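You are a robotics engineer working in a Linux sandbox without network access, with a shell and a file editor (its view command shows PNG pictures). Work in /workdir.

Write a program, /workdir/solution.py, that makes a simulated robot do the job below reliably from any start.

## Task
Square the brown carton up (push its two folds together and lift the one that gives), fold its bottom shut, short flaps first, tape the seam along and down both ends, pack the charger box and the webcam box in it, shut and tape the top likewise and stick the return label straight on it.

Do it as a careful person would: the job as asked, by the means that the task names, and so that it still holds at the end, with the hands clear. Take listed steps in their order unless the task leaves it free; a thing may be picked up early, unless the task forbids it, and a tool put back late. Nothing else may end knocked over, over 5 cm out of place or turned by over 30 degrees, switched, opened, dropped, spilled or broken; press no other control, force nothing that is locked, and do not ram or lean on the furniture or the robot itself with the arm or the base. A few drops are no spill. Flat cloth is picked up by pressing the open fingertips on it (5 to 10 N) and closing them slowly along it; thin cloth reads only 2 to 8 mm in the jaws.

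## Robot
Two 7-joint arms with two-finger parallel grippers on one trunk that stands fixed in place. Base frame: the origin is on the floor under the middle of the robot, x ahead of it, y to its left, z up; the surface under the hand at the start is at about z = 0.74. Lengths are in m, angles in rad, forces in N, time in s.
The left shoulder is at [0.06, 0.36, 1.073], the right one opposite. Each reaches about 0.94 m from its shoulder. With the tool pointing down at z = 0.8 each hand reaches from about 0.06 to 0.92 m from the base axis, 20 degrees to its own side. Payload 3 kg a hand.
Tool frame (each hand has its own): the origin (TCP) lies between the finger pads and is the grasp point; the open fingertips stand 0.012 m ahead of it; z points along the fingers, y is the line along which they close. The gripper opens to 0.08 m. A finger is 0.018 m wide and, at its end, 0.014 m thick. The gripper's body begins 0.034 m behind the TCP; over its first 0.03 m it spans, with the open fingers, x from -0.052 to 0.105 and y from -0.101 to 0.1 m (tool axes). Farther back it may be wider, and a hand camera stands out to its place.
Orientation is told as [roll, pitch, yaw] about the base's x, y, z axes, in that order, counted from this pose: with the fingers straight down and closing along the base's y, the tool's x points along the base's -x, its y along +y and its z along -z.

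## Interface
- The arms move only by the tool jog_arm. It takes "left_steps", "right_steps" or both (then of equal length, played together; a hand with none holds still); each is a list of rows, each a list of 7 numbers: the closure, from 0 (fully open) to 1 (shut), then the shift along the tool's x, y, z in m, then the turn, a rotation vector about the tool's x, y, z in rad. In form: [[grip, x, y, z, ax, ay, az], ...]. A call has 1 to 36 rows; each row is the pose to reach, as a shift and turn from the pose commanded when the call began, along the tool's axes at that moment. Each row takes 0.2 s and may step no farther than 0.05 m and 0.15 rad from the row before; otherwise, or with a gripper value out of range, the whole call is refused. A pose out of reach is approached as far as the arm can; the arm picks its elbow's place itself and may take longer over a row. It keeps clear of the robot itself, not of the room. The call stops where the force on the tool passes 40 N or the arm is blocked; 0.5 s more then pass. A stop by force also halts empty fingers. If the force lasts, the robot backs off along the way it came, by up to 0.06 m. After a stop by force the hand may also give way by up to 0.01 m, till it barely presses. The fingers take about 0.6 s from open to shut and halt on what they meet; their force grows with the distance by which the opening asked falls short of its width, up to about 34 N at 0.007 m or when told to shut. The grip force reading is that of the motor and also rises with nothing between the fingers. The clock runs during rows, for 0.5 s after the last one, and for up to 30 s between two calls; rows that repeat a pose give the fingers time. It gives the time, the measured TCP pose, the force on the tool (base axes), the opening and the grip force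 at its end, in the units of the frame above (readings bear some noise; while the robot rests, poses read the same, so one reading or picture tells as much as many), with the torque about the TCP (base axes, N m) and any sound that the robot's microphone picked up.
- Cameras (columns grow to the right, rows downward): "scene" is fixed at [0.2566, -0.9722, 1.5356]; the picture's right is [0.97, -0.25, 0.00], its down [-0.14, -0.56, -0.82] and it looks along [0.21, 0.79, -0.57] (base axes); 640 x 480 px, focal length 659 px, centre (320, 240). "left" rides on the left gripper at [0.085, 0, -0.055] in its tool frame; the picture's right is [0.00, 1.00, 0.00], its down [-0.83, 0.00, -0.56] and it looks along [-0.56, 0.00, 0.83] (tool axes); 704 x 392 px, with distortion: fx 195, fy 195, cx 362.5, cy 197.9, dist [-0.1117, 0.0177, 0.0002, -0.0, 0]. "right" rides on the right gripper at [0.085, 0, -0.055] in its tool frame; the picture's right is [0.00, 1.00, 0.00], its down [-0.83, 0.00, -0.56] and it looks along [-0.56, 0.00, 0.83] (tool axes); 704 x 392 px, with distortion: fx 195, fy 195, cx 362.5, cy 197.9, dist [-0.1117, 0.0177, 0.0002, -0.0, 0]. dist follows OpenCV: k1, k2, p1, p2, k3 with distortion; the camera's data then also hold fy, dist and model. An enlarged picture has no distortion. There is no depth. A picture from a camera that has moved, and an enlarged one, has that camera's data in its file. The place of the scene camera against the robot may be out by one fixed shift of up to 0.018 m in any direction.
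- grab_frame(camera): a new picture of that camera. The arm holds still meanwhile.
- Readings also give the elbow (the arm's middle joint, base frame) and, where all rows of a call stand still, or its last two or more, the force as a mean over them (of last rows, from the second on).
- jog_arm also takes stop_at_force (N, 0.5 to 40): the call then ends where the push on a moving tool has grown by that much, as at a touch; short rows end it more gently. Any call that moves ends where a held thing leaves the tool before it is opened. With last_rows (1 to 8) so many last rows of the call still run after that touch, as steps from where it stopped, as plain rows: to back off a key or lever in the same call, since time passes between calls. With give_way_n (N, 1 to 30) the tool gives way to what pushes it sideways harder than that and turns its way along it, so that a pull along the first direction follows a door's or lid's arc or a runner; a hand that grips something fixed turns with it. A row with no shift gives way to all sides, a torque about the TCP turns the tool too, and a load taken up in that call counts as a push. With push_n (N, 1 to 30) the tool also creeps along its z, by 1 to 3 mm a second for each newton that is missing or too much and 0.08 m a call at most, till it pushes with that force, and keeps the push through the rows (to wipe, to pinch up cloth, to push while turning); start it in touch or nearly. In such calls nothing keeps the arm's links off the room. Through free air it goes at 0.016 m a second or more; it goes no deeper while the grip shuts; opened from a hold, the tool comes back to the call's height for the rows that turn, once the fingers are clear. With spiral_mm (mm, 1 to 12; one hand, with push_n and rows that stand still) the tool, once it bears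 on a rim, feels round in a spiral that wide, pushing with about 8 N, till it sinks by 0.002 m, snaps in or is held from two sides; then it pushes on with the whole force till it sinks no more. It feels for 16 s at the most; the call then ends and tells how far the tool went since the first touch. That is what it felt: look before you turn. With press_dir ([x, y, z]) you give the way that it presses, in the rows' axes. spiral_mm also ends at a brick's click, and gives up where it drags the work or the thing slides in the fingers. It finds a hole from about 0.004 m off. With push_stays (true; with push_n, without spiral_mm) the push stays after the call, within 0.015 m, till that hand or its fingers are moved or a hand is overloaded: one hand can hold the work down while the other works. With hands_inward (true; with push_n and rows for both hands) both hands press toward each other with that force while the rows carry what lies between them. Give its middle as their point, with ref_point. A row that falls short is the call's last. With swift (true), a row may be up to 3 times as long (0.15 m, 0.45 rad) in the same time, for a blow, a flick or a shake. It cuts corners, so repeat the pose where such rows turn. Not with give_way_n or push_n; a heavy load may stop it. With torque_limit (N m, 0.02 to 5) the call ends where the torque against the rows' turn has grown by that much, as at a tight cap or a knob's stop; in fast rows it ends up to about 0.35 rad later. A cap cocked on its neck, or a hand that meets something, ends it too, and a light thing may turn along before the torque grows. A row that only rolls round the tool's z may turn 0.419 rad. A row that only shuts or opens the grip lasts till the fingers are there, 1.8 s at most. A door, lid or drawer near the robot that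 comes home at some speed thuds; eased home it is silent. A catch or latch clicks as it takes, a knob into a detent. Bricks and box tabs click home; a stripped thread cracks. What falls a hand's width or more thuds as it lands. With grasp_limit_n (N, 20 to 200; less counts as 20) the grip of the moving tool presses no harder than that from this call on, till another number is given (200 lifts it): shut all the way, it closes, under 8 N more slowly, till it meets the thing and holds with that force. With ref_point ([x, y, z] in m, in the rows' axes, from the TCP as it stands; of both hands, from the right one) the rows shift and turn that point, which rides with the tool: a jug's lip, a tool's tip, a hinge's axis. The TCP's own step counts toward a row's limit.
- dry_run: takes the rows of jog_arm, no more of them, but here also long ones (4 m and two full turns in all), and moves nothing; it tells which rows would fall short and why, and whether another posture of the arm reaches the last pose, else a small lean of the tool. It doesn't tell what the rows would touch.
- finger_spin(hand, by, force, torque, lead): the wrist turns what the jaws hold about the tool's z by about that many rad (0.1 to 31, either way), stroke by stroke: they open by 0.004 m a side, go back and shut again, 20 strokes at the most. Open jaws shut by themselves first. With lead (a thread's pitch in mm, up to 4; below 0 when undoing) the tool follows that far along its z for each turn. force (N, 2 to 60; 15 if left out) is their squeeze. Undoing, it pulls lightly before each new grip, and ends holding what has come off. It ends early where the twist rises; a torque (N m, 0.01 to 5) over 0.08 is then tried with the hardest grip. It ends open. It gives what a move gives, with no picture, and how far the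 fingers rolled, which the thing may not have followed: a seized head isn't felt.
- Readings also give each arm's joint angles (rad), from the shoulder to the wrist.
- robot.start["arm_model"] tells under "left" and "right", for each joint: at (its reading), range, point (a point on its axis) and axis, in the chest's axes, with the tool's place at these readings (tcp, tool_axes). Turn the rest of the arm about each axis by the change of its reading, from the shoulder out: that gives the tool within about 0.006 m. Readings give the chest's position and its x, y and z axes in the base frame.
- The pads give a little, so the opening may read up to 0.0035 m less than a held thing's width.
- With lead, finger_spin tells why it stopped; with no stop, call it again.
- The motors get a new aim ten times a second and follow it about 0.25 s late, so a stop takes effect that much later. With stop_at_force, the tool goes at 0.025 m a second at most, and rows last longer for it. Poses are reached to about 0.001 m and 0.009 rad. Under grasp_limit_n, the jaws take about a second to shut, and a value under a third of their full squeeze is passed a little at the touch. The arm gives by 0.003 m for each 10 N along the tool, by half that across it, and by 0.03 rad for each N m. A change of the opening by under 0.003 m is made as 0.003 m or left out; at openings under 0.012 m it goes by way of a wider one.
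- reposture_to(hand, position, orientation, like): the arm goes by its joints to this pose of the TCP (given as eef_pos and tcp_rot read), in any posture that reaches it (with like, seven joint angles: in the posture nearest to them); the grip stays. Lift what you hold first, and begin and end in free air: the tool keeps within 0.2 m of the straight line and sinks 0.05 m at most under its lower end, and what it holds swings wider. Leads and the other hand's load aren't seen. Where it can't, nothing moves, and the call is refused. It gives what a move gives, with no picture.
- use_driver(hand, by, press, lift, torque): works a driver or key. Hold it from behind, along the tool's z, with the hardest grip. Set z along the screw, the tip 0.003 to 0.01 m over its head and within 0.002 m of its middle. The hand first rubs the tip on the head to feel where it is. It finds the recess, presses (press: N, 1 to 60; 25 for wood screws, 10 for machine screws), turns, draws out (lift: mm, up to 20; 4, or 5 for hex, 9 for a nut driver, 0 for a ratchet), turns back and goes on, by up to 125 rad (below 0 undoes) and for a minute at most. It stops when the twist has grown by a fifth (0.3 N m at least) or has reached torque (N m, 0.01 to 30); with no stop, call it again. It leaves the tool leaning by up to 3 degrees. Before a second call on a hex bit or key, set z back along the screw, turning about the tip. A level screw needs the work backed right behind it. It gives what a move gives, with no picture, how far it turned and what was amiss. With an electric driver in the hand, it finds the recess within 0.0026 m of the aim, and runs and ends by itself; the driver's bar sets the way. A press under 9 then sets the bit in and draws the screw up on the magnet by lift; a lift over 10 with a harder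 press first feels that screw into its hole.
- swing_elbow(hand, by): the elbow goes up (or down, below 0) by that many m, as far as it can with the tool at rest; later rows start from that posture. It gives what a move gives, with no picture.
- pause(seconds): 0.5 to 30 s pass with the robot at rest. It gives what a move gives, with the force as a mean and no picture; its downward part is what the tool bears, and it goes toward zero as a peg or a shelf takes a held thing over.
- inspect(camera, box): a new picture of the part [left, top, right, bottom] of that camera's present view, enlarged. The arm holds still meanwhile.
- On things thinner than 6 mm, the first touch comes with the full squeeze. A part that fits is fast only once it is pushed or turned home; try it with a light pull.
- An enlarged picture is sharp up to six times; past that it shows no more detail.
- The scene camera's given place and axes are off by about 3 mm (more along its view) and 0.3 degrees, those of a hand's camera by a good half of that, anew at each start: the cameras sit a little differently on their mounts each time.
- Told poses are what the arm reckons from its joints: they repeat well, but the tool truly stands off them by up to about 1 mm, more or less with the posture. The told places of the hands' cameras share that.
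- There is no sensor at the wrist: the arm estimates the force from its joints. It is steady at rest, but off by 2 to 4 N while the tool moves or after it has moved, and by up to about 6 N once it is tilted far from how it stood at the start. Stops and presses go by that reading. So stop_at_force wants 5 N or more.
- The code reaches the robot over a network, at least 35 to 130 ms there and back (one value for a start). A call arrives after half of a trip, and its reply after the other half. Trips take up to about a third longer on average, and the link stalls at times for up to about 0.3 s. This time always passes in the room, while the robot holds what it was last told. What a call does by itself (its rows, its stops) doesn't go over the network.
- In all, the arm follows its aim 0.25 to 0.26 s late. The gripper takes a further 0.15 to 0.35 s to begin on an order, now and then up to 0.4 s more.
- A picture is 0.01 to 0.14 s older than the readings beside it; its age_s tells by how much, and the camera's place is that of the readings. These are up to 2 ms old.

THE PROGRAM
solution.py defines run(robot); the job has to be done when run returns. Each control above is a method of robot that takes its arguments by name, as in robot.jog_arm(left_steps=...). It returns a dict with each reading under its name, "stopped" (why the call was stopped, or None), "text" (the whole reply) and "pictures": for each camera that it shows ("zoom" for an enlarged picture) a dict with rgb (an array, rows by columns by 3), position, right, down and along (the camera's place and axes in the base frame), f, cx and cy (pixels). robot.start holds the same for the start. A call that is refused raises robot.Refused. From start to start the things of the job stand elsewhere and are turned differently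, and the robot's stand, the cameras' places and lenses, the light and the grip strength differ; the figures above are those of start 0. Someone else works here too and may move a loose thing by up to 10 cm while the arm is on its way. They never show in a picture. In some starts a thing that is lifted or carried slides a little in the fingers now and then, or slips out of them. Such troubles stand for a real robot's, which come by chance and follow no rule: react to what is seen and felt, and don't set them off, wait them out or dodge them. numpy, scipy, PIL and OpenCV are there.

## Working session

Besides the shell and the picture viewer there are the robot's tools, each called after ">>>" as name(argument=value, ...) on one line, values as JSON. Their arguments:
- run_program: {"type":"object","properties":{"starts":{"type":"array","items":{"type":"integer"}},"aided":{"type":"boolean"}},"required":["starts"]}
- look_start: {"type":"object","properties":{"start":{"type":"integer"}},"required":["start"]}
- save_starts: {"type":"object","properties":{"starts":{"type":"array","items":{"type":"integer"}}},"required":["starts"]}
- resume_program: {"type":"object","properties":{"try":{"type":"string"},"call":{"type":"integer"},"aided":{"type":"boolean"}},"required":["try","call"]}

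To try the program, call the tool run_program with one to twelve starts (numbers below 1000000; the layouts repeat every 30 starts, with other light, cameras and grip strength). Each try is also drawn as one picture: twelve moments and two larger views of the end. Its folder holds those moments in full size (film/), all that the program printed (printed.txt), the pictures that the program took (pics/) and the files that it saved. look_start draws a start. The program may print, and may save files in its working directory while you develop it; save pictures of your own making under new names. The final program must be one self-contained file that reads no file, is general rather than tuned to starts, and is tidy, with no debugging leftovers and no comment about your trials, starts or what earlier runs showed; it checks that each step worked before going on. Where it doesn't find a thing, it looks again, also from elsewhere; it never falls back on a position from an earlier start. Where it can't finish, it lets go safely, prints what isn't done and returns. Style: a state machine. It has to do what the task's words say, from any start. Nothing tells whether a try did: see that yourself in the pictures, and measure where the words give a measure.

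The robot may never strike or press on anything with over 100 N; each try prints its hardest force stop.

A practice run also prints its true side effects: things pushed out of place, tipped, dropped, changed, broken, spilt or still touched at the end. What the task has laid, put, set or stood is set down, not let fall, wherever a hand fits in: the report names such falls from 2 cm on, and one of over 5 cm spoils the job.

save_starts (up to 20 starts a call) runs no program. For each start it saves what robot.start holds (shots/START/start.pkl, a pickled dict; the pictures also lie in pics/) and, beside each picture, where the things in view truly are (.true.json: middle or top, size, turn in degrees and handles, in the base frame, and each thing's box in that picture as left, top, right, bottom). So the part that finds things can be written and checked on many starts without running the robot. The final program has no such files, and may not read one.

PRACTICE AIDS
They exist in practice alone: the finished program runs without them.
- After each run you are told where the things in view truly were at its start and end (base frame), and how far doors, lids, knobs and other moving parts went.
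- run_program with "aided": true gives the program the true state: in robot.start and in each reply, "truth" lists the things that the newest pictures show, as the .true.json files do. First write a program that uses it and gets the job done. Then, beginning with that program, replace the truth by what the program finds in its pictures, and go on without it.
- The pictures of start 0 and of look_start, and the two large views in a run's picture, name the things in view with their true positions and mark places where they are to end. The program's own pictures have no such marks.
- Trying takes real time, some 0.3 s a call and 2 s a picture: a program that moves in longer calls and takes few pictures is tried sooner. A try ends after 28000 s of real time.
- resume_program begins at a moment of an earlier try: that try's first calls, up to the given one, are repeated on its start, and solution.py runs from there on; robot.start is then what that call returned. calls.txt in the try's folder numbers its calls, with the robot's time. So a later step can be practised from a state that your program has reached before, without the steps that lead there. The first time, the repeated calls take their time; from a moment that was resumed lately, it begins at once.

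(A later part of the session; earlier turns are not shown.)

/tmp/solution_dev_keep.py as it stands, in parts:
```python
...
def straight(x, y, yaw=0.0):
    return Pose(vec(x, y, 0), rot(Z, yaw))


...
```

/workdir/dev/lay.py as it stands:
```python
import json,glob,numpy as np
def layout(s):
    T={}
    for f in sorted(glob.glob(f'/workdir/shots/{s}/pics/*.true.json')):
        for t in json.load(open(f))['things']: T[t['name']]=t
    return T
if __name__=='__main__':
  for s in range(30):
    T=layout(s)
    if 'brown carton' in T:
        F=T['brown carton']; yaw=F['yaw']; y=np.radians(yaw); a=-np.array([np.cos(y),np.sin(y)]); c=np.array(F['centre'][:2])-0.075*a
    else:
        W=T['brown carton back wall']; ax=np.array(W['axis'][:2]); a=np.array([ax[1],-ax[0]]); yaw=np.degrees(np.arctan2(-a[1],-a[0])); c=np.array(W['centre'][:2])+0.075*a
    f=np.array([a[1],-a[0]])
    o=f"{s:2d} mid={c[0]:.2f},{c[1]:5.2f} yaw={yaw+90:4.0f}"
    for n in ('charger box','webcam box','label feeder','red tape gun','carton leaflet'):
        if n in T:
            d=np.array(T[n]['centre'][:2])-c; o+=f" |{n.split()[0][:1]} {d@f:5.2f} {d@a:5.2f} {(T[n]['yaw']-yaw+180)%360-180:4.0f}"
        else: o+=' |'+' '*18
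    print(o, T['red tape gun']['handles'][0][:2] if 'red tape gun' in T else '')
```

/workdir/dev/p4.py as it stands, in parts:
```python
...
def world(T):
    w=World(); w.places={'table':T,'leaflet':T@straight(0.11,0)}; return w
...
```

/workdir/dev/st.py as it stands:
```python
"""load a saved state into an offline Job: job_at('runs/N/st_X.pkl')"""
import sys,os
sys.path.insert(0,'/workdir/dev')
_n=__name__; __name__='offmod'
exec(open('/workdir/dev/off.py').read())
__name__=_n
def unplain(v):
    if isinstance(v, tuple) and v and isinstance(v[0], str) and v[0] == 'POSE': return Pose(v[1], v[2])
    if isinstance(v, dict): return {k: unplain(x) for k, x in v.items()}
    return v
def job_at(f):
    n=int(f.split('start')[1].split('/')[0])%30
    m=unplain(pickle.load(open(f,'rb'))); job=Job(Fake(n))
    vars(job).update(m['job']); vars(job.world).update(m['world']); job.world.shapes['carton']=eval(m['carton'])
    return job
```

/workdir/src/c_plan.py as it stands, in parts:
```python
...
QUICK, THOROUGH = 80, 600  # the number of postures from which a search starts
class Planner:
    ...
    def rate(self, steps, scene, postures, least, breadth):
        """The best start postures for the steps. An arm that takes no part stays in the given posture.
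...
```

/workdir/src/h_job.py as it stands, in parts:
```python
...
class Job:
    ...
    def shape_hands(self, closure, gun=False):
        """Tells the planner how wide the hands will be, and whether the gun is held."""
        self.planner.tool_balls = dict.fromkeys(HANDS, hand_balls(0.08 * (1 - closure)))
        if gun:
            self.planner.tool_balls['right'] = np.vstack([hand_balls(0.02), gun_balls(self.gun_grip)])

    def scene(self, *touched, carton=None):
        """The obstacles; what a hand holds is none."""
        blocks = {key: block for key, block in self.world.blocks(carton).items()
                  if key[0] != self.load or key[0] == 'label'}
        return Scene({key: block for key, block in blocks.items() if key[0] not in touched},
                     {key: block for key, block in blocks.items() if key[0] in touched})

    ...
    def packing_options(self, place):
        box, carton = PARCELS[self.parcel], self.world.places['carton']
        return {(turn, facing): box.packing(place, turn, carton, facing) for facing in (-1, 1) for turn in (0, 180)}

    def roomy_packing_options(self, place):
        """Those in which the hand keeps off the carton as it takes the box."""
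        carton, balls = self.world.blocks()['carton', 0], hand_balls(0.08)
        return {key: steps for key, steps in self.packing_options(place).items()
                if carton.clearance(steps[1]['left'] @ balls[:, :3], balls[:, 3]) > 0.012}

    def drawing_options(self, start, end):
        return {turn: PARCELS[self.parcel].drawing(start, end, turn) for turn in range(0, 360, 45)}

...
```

View /workdir/runs/092_start810018/spy_371_cha.jpg

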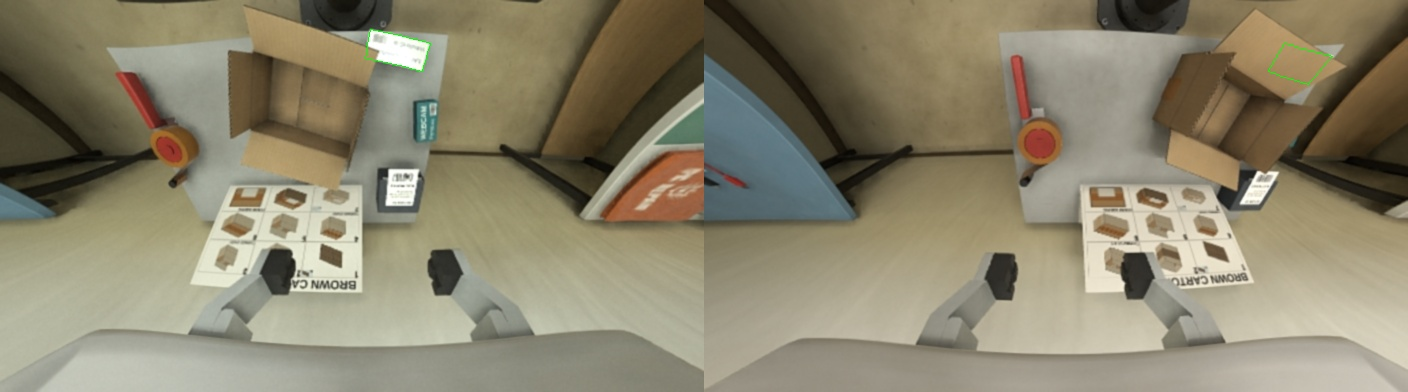

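```bash
cd /workdir; cat > /tmp/t4.py <<'E'
exec(open('/workdir/dev/st.py').read())
import time
job=job_at('runs/092_start810018/st_372_free_box.pkl')
name=job.parcel; start=job.world.places[name]; print(start.p,start.yaw, job.world.places['carton'].p, job.world.places['carton'].yaw, job.world.places['table'].p)
for br in (QUICK,THOROUGH):
    job.shape_hands(0.08); sc=job.scene(name,'table','carton')
    print('roomy',list(job.roomy_packing_options(start)))
    for k,st in job.packing_options(start).items():
        p=job.planner.rate(st,sc,job.planner.parked,-3,br); print('pack',k,round(p.merit,2),p.why)
    for end in (start@straight(0.05,-0.075),):
        job.shape_hands(0.7); sc=job.scene(name)
        for k,st in job.drawing_options(start,end).items():
            p=job.planner.rate(st,sc,job.planner.parked,-3,br); print('draw',k,round(p.merit,2),p.why)
E
python /tmp/t4.py; grep -n "def leaning" -A8 src/*.py; grep -n "def with_tips_at" -A5 src/*.py; sed -n 1,110p dev/off.py | cut -c1-200
```

```text
[0.29 0.15 0.74] 80.07926354484434 [ 0.39 -0.03  0.74] -17.623144872382472 [ 0.52 -0.13  0.74]
roomy []
pack (0, -1) 0.64 left ('carton', 0)
pack (180, -1) 0.12 left joint limit
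pack (0, 1) 0.14 left ('carton', 0)
pack (180, 1) -1.0 left reach
draw 0 -1.01 left ('carton', 0)
draw 45 -1.0 left ('carton', 0)
draw 90 -1.01 left ('carton', 0)
draw 135 -1.02 left ('carton', 0)
draw 180 -1.06 left ('carton', 0)
draw 225 -1.07 left ('carton', 0)
draw 270 -1.03 left ('carton', 0)
draw 315 -1.02 left ('carton', 0)
roomy []
pack (0, -1) 0.64 left ('carton', 0)
pack (180, -1) 0.12 left joint limit
pack (0, 1) 0.14 left ('carton', 0)
pack (180, 1) -0.82 left own arm
draw 0 -1.01 left ('carton', 0)
draw 45 -1.0 left ('carton', 0)
draw 90 -1.01 left ('carton', 0)
draw 135 -1.02 left ('carton', 0)
draw 180 -1.06 left ('carton', 0)
draw 225 -1.07 left ('carton', 0)
draw 270 -1.03 left ('carton', 0)
draw 315 -1.02 left ('carton', 0)
src/d_moves.py:13:def leaning(toward, degrees):
src/d_moves.py-14-    """Tool axes with the camera on the given side, the fingers pointing down and that far toward it."""
src/d_moves.py-15-    return axes(sind(degrees) * toward - cosd(degrees) * Z, toward)
src/d_moves.py-16-
src/d_moves.py-17-
src/d_moves.py-18-def on_flat(height):
src/d_moves.py-19-    """Fingertips on top of the flat carton."""
src/d_moves.py-20-    return both(lambda side: with_tips_at(vec(0, side * 0.11, height), leaning(Y, 0)))
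src/d_moves.py-21-
src/a_geo.py:96:def with_tips_at(point, R):
src/a_geo.py-97-    return Pose(point - FINGERTIP * R[:, 2], R)
src/a_geo.py-98-
src/a_geo.py-99-
src/a_geo.py-100-def placed(frame, step):
src/a_geo.py-101-    """A step ({hand: pose}) told in a frame, as one in the base frame."""
"""offline plan chain: off.py layouts..."""
import sys,glob,pickle,time,os
sys.path.insert(0,'/workdir/dev')
from lay import layout
exec(''.join(open(f).read() for f in sorted(glob.glob('/workdir/src/*.py'))))
np.set_printoptions(precision=2,suppress=True,linewidth=200)
def world_of(s):
    fs=[f for f in sorted(glob.glob('/workdir/runs/*/st_*_make_room.pkl')) if int(f.split('start')[1].split('/')[0])%30==s]
    if fs: return {k:Pose(v[1],v[2]) for k,v in pickle.load(open(fs[-1],'rb'))['world']['places'].items()}
    T=layout(s); P={}
    L=T['carton leaflet']; lf=spot(*L['centre'][:2],L['yaw']+90); P['leaflet']=lf@straight(-0.076,0); P['table']=lf@straight(-0.185,0)
    if 'brown carton' in T: F=T['brown carton']; P['carton']=spot(*F['centre'][:2],F['yaw']+90)@straight(0,-0.075)
    else:
        W=T['brown carton back wall']; ax=W['axis']; P['carton']=spot(*W['centre'][:2],math.degrees(math.atan2(ax[1],ax[0])))@straight(0,0.075)
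        if abs(P['carton'].yaw)>90: P['carton']=spot(*W['centre'][:2],P['carton'].yaw+180)@straight(0,0.075)
    for n in PARCELS: P[n]=spot(*T[n]['centre'][:2],T[n]['yaw'])
    G=T.get('red tape gun'); P['tape gun']=spot(*G['handles'][0][:2],G['yaw']) if G else P['table']@straight(-0.163,-0.316,2)
    G=T.get('return label'); P['label']=spot(*G['centre'][:2],G['yaw']+90) if G else P['table']@straight(0.076,0.315)
    return P
class Fake:
    class Refused(Exception): pass
    def __init__(s,n):
        s.start=pickle.load(open(f'/workdir/shots/{n}/start.pkl','rb')); s.arms={h:Arm(h,s.start) for h in HANDS}
        s.q={h:vec(*s.start[h+'_joint angles']) for h in HANDS}; s.aim={h:s.arms[h].pose(s.q[h]) for h in HANDS}; s.calls=0
    def rep(s):
        r={'stopped':None}; s.calls+=1
        for h in HANDS:
            p=s.arms[h].pose(s.q[h]); r.update({h+'_eef_pos':p.p,h+'_tcp_rot':Rotation.from_matrix(p.R@DOWN).as_euler('xyz'),h+'_joint angles':s.q[h],h+'_width':0.022})
        return r
    def jog_arm(s,**a):
        for h in HANDS:
            base=s.aim[h]
            for row in a.get(h+'_steps',[]):
                s.aim[h]=base@Pose(vec(*row[1:4]),Rotation.from_rotvec(row[4:]).as_matrix()); s.q[h]=s.arms[h].solve(s.q[h][None],s.aim[h],2)[0][0]
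        return s.rep()
    def pause(s,seconds): return s.rep()
    def reposture_to(s,hand,position,like,orientation):
        s.q[hand]=vec(*like); s.aim[hand]=s.arms[hand].pose(s.q[hand]); return s.rep()
OUT=[]
def spy(w,name,*forms):
    if name not in w.places: w.places[name]=TRUE[name]
    if forms: w.places[name],w.shapes[name]=forms[0]
    w.extras[name]=[u for u,_ in w.shapes[name].extras]
    return True
Job.holds=lambda j,n: j.load==n and n is not None
World.spy=spy; Job.look=lambda *a,**k:None
def squeeze(j,step,gap,*a): j.rig.go(step(-0.004)); return -0.004
Job.squeeze=squeeze
_roll=TapeStroke.roll
TapeStroke.roll=lambda t,*w,**k:(_roll(t,*w,**k)[0]*0,['rip','snap'])
def _press(t,point,inward,reach,force): t.roll(vec(*point)+reach/2*vec(*inward[1:],0)*(reach>0.01)); return True
TapeStroke.press=_press
locate_held_gun=lambda *a:(slid(0,0,float(os.environ.get('DROOP',0))),1)
World.classify=lambda w,*a:w.views.update(left=None,right=None)
locate_held_label=lambda *a:(float(os.environ.get('TWIST',0)),1)
_entry=Planner.entry
def entry(p,hand,goal,scene):
    q=_entry(p,hand,goal,scene); a=p.arms[hand]
    if a.off_axis(q)<=0.075: OUT.append(f'NOENTRY:{CUR[0]}={a.off_axis(q):.3f}')
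    return q
Planner.entry=entry
World.share=lambda w,k,f:0.2
World.taped=lambda *a:True
World.has_moved=lambda *a:False
World.label_on_lid=lambda *a:0
_ap=Job.approach
def ap(j,options,scene,*a):
    key,plan=j.best(options,scene,*(a or [0.75]))
    if plan.merit<LIM: OUT.append(f'{CUR[0]}={plan.merit:.2f}({"".join(c for c in plan.why if c not in "(),\'0123456789")[:14].strip()})')
    return _ap(j,options,scene,*a)
Job.approach=ap
_route=Planner.route
def route(p,*a):
    r=_route(p,*a)
    if r[0]<0.5: OUT.append(f'route:{CUR[0]}={r[0]:.2f}')
    return r
Planner.route=route
CUR=[None]; LIM=float(os.environ.get('LIM',0.4))
def one(n):
    global TRUE
    TRUE=world_of(n); OUT.clear(); t=time.time(); job=Job(Fake(n)); state=job.survey; f=lambda p:f'{p.p[0]:.2f},{p.p[1]:.2f},{p.yaw:.0f}'
    try:
        while state:
            CUR[0]=state.__name__; old=job.world.places.get('carton'); state=state(); new=job.world.places.get('carton')
            if CUR[0]=='free_box' and job.world.places[job.parcel] is not TRUE[job.parcel]: d=TRUE[job.parcel].inverse()@job.world.places[job.parcel]; OUT.append('DRAW'+job.parcel[:3]+f(d))
            if CUR[0]=='move_gun_aside': OUT.append('GUN')
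            if CUR[0] in('make_room','stand_up','carry','turn_over','shove') and old.gap_to(new)[0]>0.005: OUT.append(f'{CUR[0][:2]}>{f(new)}')
    except Trouble as e: OUT.append(f'TROUBLE {CUR[0]} {e} '+str([(f.name,f.line or f.lineno) for f in __import__('traceback').extract_tb(e.__traceback__)[1:]])+str(job.rig.postures))
    return f'{n:2d} T{f(TRUE["table"])} {time.time()-t:.0f}s '+' '.join(OUT)
if __name__=='__main__':
    from multiprocessing import Pool
    with Pool(2) as p:
        for r in p.imap(one,[int(a) for a in sys.argv[1:]] or range(30)): print(r,flush=True)
```

```bash
cd /workdir; wc -l src/*.py; cat /tmp/t4.py
```

```text
   126 src/a_geo.py
   132 src/b_arm.py
   143 src/c_plan.py
   296 src/d_moves.py
    91 src/e_rig.py
   338 src/f_see.py
   154 src/g_eyes.py
   111 src/g_stroke.py
   851 src/h_job.py
  2242 total
exec(open('/workdir/dev/st.py').read())
import time
job=job_at('runs/092_start810018/st_372_free_box.pkl')
name=job.parcel; start=job.world.places[name]; print(start.p,start.yaw, job.world.places['carton'].p, job.world.places['carton'].yaw, job.world.places['table'].p)
for br in (QUICK,THOROUGH):
    job.shape_hands(0.08); sc=job.scene(name,'table','carton')
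    print('roomy',list(job.roomy_packing_options(start)))
    for k,st in job.packing_options(start).items():
        p=job.planner.rate(st,sc,job.planner.parked,-3,br); print('pack',k,round(p.merit,2),p.why)
    for end in (start@straight(0.05,-0.075),):
        job.shape_hands(0.7); sc=job.scene(name)
        for k,st in job.drawing_options(start,end).items():
            p=job.planner.rate(st,sc,job.planner.parked,-3,br); print('draw',k,round(p.merit,2),p.why)
```

```bash
cd /workdir; cat src/d_moves.py
```

```text
# ---------------------------------------------------------------- hand poses and strokes

def both(make):
    """A step for both hands from a function of the side (left 1, right -1)."""
    return {hand: make(side) for hand, side in HANDS.items()}


def raised(step, by):
    return {hand: pose.shifted(by * Z) for hand, pose in step.items()}


def leaning(toward, degrees):
    """Tool axes with the camera on the given side, the fingers pointing down and that far toward it."""
    return axes(sind(degrees) * toward - cosd(degrees) * Z, toward)


def on_flat(height):
    """Fingertips on top of the flat carton."""
    return both(lambda side: with_tips_at(vec(0, side * 0.11, height), leaning(Y, 0)))


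def on_folds(angle, tilt=0.0, slide=0.0, gap=0.0):
    """Fingertips on the two folds of the flat carton, as its walls open to an angle.

    The lower long wall may tilt up, and its crease on the table may slide toward the right hand.
    """
    crease = vec(0, (WIDTH - LENGTH) / 2 - slide, BOARD)
    rise = angle - tilt
    ease = 0.004 * np.clip((angle - 6) / 20, 0, 1) + BOARD * sind(min(angle, 90))
    sink = 0.005 * min(angle / 4, 1) - BOARD * (1 - cosd(rise))
    left, right = rot(X, -max(0, rise - 50)), rot(X, max(0, tilt - 18))
    out, up = 0.009 + gap + ease, 0.014 - BOARD
    left_fold, right_fold = LENGTH * vec(0, cosd(tilt), sind(tilt)), WIDTH * vec(0, -cosd(rise), sind(rise))
    return {'left': Pose(crease + left_fold + left @ vec(0, out, up), left @ leaning(Y, 0)),
            'right': Pose(crease + right_fold + right @ vec(0, -out, up) - sink * Z, right @ leaning(Y, 0))}


def opening(angles, gap):
    """Opens the tube past square, so that it springs back to square."""
    tilts, slides = np.interp(angles, (12, 50, 85, 130), (0, 17, 30, 35)), np.interp(angles, (50, 110), (0, 0.085))
    return [on_folds(*stage, gap) for stage in zip(angles, tilts, slides)]


def letting_down(gap):
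    return [on_folds(angle, np.interp(angle, (88, 96, 106, 130), (8, 10.5, 14, 35)), 0.085, gap)
            for angle in (126, 122, 118, 114, 110, 106, 101, 96, 92, 88)]


def squaring():
    """The outline of the whole stroke."""
    return [raised(on_folds(0, gap=0.011), 0.17), on_folds(0, gap=0.005), *opening((25, 50, 70, 85, 110, 130), 0)]


def flattening(angle):
    """The right hand presses on the upper wall of the lying carton, and follows it down from that angle."""
    way = [(angle, 0.15), (angle, 0.03), *((share * angle, 0.006) for share in (1, 0.75, 0.5, 0.25, 0)), (0, 0.15)]
    return [{'right': with_tips_at(vec(0, -WIDTH * cosd(angle), WIDTH * sind(angle) + up), leaning(Y, 0))}
            for angle, up in way]


def clamp(height, roll, tilt, gap, forward=0.0):
    """Fingertips against both end walls. Roll turns them about the carton's length, tilt about their own line."""
    def pose(side):
        R = axes(-side * Y, cosd(roll) * Z + sind(roll) * X) @ rot(Y, -tilt)
        return with_tips_at(vec(forward, side * (END + gap + 0.008 * abs(sind(tilt))), height), R)
    return both(pose)


class Turnover(namedtuple('Turnover', 'heights rolls tilts forward tops')):
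    """A turn of the carton about its length between the two hands, which lean in from above at both ends of it.

    Heights are those of the fingertips at the start, on the way and at the end, tops those of the carton before and
    after; forward is how far the fingertips end up beyond its middle.
    """

    def taking(self, gap):
        return clamp(self.heights[0], self.rolls[0], self.tilts[0], gap)

    def leaving(self, gap):
        return clamp(self.heights[2], self.rolls[1], self.tilts[1], gap, self.forward)

    def way(self, start, end, gap):
        """From the start place to just over the end place, in the base frame."""
        lifted = raised(self.taking(gap), self.heights[1] - self.heights[0])
        steps = [placed(start.toward(end, share), lifted) for share in np.linspace(0, 1, 4)]
        for share in np.linspace(0, 1, 13)[1:]:
            tilt = np.interp(share, (0, 1), self.tilts)
            steps.append(placed(end, clamp(self.heights[1], np.interp(share, (0, 1), self.rolls), tilt, gap,
                                           share * self.forward)))
        return steps + [placed(end, raised(self.leaving(gap), 0.012))]

    def outline(self, start, end):
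        return [placed(start, raised(self.taking(0.04), self.tops[0] + 0.06 - self.heights[0])),
                placed(start, self.taking(0.02)), *self.way(start, end, 0),
                placed(end, self.leaving(0)), placed(end, self.leaving(0.02)),
                placed(end, raised(self.leaving(0.04), self.tops[1] + 0.04 - self.heights[2]))]


TUBE = LONG_WALL + 2 * FLAP
FLAT = (TUBE / 2, (LENGTH + WIDTH) / 2, 0.013)
BOTTOM_UP, UPRIGHT = 0.177, 0.1055
BOTTOM, LID = 0.179, 0.105
STANDING_UP = [Turnover((0.108, 0.18, TUBE / 2), (roll, roll + 90), tilts, 0.031, (WIDTH + 2 * BOARD, TUBE))
               for roll, tilts in ((-20, (45, 20)), (-45, (40, 28)), (-70, (20, 26)), (-120, (-20, 26)))]
TURNING_OVER = [Turnover((0.105, 0.16, 0.0755), (roll, roll + turn), (tilt, -45), 0.0, (0.18, 0.18))
                for roll, turn, tilt in ((15, -180, 40), (30, -180, 45), (-15, 180, 40), (0, -180, 50))]


def shifting(top):
    """Ways to move the shut carton without turning it over."""
    return [Turnover((top - 0.035, top - 0.02, top - 0.035), (roll, roll), (tilt, tilt), 0.0, (top, top))
            for roll, tilt in ((0, 45), (30, 45), (-30, 45), (180, -50), (150, -50), (210, -50))]


def on_short_flaps(height):
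    """Jaws round the two upright short flaps."""
    return both(lambda side: Pose(vec(-0.04 * side, side * (END - BOARD / 2), height), DOWN))


def carrying(crease, start, end):
    """Takes the carton by its short flaps from one place to another, in the base frame."""
    grip = on_short_flaps(crease - BOARD + FLAP - 0.014)
    return [placed(start, raised(grip, 0.12)), placed(start, grip),
            *(placed(start.toward(end, share), raised(grip, 0.008)) for share in np.linspace(0, 1, 5)),
            placed(end, grip), placed(end, raised(grip, 0.07))]


def astride_ends(inside, height, lean):
    """Open hands astride the end walls, the inner fingertip that far inside; the right one may lean away."""
    def pose(side):
        R = rot(X, -5 * side) @ rot(Y, lean * (side < 0)) @ rot(Z, -15 * side) @ DOWN
        tip = vec(-0.0005 * lean * (side < 0), side * (LENGTH / 2 - inside), height)
        return with_tips_at(tip + 0.047 * side * R[:, 1], R)
    return both(pose)


def short_fold(crease, lean):
    """Folds the short flaps well past level, so that they spring back to level."""
    way = ((-0.035, 0.17), (-0.035, 0.055), (0.01, 0.055), (0.03, 0.045), (0.033, 0.02), (0.033, 0), (0.03, -0.015),
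           (0.024, -0.033), (0.03, 0.01), (0.03, 0.06), (-0.03, 0.14))
    return [astride_ends(inside, crease - BOARD + up, lean) for inside, up in way]


def beside_sides(out, height, lean, near, face):
    """Shut hands leaning in over the long sides, hand `near` nearer the robot.

    The point (out, height) is the fingertips' inner edge for face 1, their outer edge for face -1.
    """
    def pose(side):
        way = X * (-1 if side == HANDS[near] else 1)
        R = leaning(way, -lean)
        return with_tips_at(out * way + height * Z + 0.008 * face * R[:, 0], R)
    return both(pose)


def long_fold(crease, spread, near):
    """Folds the long flaps down level, from upright or from spread out."""
    way = [(0.15, 0.16), (0.15, 0.04), (0.13, 0.04), (0.11, 0.048)] if spread else [(0.11, 0.17), (0.11, 0.06)]
    for angle in (-15, 0, 10, 20, 30, 45, 60, 75, 90):
        reach = np.interp(angle, (0, 90), (0.058, 0.04))
        way.append((WIDTH / 2 - reach * sind(angle) + BOARD * cosd(angle), reach * cosd(angle) + BOARD * sind(angle)))
    return [beside_sides(out, crease + up, 30, near, 1) for out, up in way + [(0.05, 0.03), (0.08, 0.09), (0.1, 0.14)]]


def spreading(near):
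    """Bends the long flaps outward, out of the way of the hand that packs."""
    arc = [(0.072 + 0.06 * sind(angle), 0.062 * cosd(angle)) for angle in (0, 10, 20, 30, 45, 60, 75, 90, 60, 30)]
    way = [(0.062, 0.17), (0.062, 0.062), *arc, (0.1, 0.13)]
    return [beside_sides(out, UPRIGHT + up, 22, near, -1) for out, up in way]


def on_seam(along, height, lean):
    """Fingertips astride the seam."""
    return with_tips_at(vec(0, along, height), leaning(-Y, lean))


# The tape gun's frame: origin under the middle of the handle, x toward the nose, z up as it lies on its side
ROLLER, ROLL = vec(0.233, -0.034, 0.029), vec(0.13, 0.024)
GUN_GRIP = Pose(vec(0.049, 0, ROLLER[2]), leaning(-X, -15))
TAIL, FAR_LEAN = 0.042, 77


def gun_balls(grip):
    """Balls that cover the gun, in the frame of the hand that has that grip on it."""
    roll = [(*ROLL + 0.028 * vec(cosd(angle), sind(angle)), 0.032) for angle in range(0, 360, 60)]
    return np.array([(*grip.inverse() @ vec(x, y, ROLLER[2]), radius)
                     for x, y, radius in [(-0.05, 0, 0.018), (0.21, -0.025, 0.03), *roll]])


def rolling(along, height, lean):
    """The gun with its roller on the seam's plane and its handle leaning the way it goes (-y)."""
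    R = axes(X, sind(lean) * Y - cosd(lean) * Z)
    return Pose(vec(0, along, height) - R @ ROLLER, R)


def showing_gun(top, along, lean):
    """The left camera looks at the edge of the gun in the right hand, and then down on the carton."""
    gun, R = rolling(along, top + 0.08, lean), leaning(Y, lean - 60)
    left = Pose(gun @ vec(0.13, 0.24, ROLLER[2]) - R @ HAND_CAMERA, R)
    return [{'left': pose, 'right': gun @ GUN_GRIP} for pose in (left, Pose(vec(0, 0.05, top + 0.22), leaning(Y, 0)))]


def holding(top):
    """Where the left hand holds the flaps while the tape is started, where it waits, and where it holds at the end."""
    first = with_tips_at(vec(0, -0.032, top), rot(Y, -3) @ leaning(-Y, 1))
    return first, on_seam(0.03, top + 0.06, 0).shifted(-0.19 * X), on_seam(0.075, top, 10)


def taping(top, grip=GUN_GRIP):
    """The outline of the stroke with the gun."""
    first, aside, last = holding(top)
    way = ((0.15, 0.1, 0, aside), (0.15, 0.1, 0, first.shifted(0.07 * Z)),
           (0.14, -TAIL, 3, first), (0.12, -TAIL, 3, first), (0.12, 0.02, 3, first), (0.1, 0.02, -10, first),
           (0.063, 0.01, -10, first), (0.063, 0.01, -10, aside), (0, 0.01, 10, aside), (-0.09, 0.008, 40, aside),
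           (-0.09, 0.008, 40, last), (-0.134, -0.01, 50, last), (-0.13, -0.01, FAR_LEAN, last),
           (-0.12, -TAIL, FAR_LEAN, last), (-0.12, -TAIL, 40, last), (-0.16, -TAIL, 40, last), (-0.18, 0.1, 30, last))
    return [{'left': left, 'right': rolling(along, top + up, lean) @ grip} for along, up, lean, left in way]


def over_ends(top, turn):
    """Where the cameras see the seam and both end walls."""
    return both(lambda side: Pose(vec(0, side * 0.17, top + 0.11), rot(Z, turn * (side < 0)) @ leaning(side * Y, -10)))


def taking_gun(grip=GUN_GRIP):
    return [{'right': grip.shifted(vec(x, 0, z))} for x, z in ((0.07, 0.14), (0.012, 0.05), (0, 0))]


LABEL_HALF, LABEL_HEIGHT, LABEL_PINCH = vec(0.057, 0.038), 0.075, 0.013
LABEL_BALLS = vec((0, 0, 0.04, 0.045), (0, 0, 0.085, 0.055))


def pitched(ahead, degrees, side):
    """Tool axes with the fingers pointing ahead and that far down, one finger over the other."""
    return axes(cosd(degrees) * ahead - sind(degrees) * Z, side * np.cross(Z, ahead))


def peeling(side):
    """Pinches the end of the label that sticks out of the feeder, and peels the label off."""
    pinch = with_tips_at(vec(LABEL_PINCH - LABEL_HALF[0], 0, LABEL_HEIGHT + 0.007), pitched(X, 32, side))
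    way = ((-0.07, 0.08), (-0.04, 0), (0, 0), (-0.005, 0.01), (-0.02, 0.03), (-0.06, 0.08), (-0.09, 0.16))
    return [{'left': pinch.shifted(vec(x, 0, z))} for x, z in way]


def laying(across, side):
    """Lets the label's far end down on the lid, and from there the rest of it."""
    way = ((0, 0.145, 45), (0, 0.09, 45), (0.01, 0.075, 45), (0.021, 0.062, 46), (0.03, 0.046, 48), (0.035, 0.03, 50),
           (0.036, 0.021, 52))
    return [with_tips_at(vec(across, along, LID + up), pitched(-Y, pitch, side)) for along, up, pitch in way]


def dabbing(across, along, up, lean):
    """Shut fingertips on the lid."""
    R = leaning(-Y, -lean)
    return with_tips_at(vec(across, along, LID + up + 0.008 * sind(abs(lean))), R)


def labelling(across, side, twist):
    """The left hand lays the label, the right one holds it down, and the left one draws its fingers off it.

    The label sits that many degrees askew between the fingers.
    """
    lay = [Pose(pose.p, pose.R @ rot(Y, -twist)) for pose in laying(across, side)]
    waiting, holding_down = dabbing(across, -0.11, 0.12, 28), dabbing(across, -0.035, -0.002, 28)
    return ([{'left': pose, 'right': waiting} for pose in lay]
            + [{'left': lay[-1], 'right': holding_down.shifted(up * Z)} for up in (0.03, 0)]
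            + [{'left': lay[-1].shifted(vec(0, y, z)), 'right': holding_down} for y, z in ((0.03, 0.012), (0.13, 0.1))])


def smoothing(across, along):
    """One dab on the label."""
    return [{'right': dabbing(across, along, up, 5)} for up in (0.009, 0.009, 0.009, -0.0015, -0.0015, 0.009, 0.009)]


class Parcel(namedtuple('Parcel', 'kind shaded size leans offset rest')):
    """A box to pack: its colour on the table and in the carton's shade, its size, how the hand leans as it takes and
    leaves it, how far off its middle it is taken, and how high the TCP is once the box rests in the carton."""

    def packing(self, place, turn, carton, facing):
        """From over the box to its place in the carton, in the base frame."""
        toward = rot(Z, turn) @ X
        take = place @ Pose(-self.offset * toward + (self.size[2] - 0.001) * Z, leaning(toward, self.leans[0]))
        leave = carton @ Pose(vec(-0.011 * facing, 0, self.rest), leaning(facing * X, self.leans[1]))
        over = [Pose(vec(*pose.p[:2], TABLE_Z + 0.26), pose.R) for pose in (take, leave)]
        return [{'left': pose} for pose in (take.shifted(0.17 * Z), take, *over, leave)]

    def drawing(self, start, end, turn):
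        """Fingertips on top of the box draw it over the table, in the base frame."""
        way = (start, 0.16), (start, 0.015), (start, -0.002), (end, -0.002), (end, 0.1)
        return [{'left': place @ with_tips_at((self.size[2] + up) * Z, leaning(rot(Z, turn) @ X, 0))}
                for place, up in way]


PARCELS = {'charger box': Parcel('white', 'grey', (0.125, 0.054, 0.036), (25.5, 10), 0.018, 0.0585),
           'webcam box': Parcel('teal', 'teal', (0.095, 0.05, 0.04), (10, 10), 0.011, 0.08)}
```

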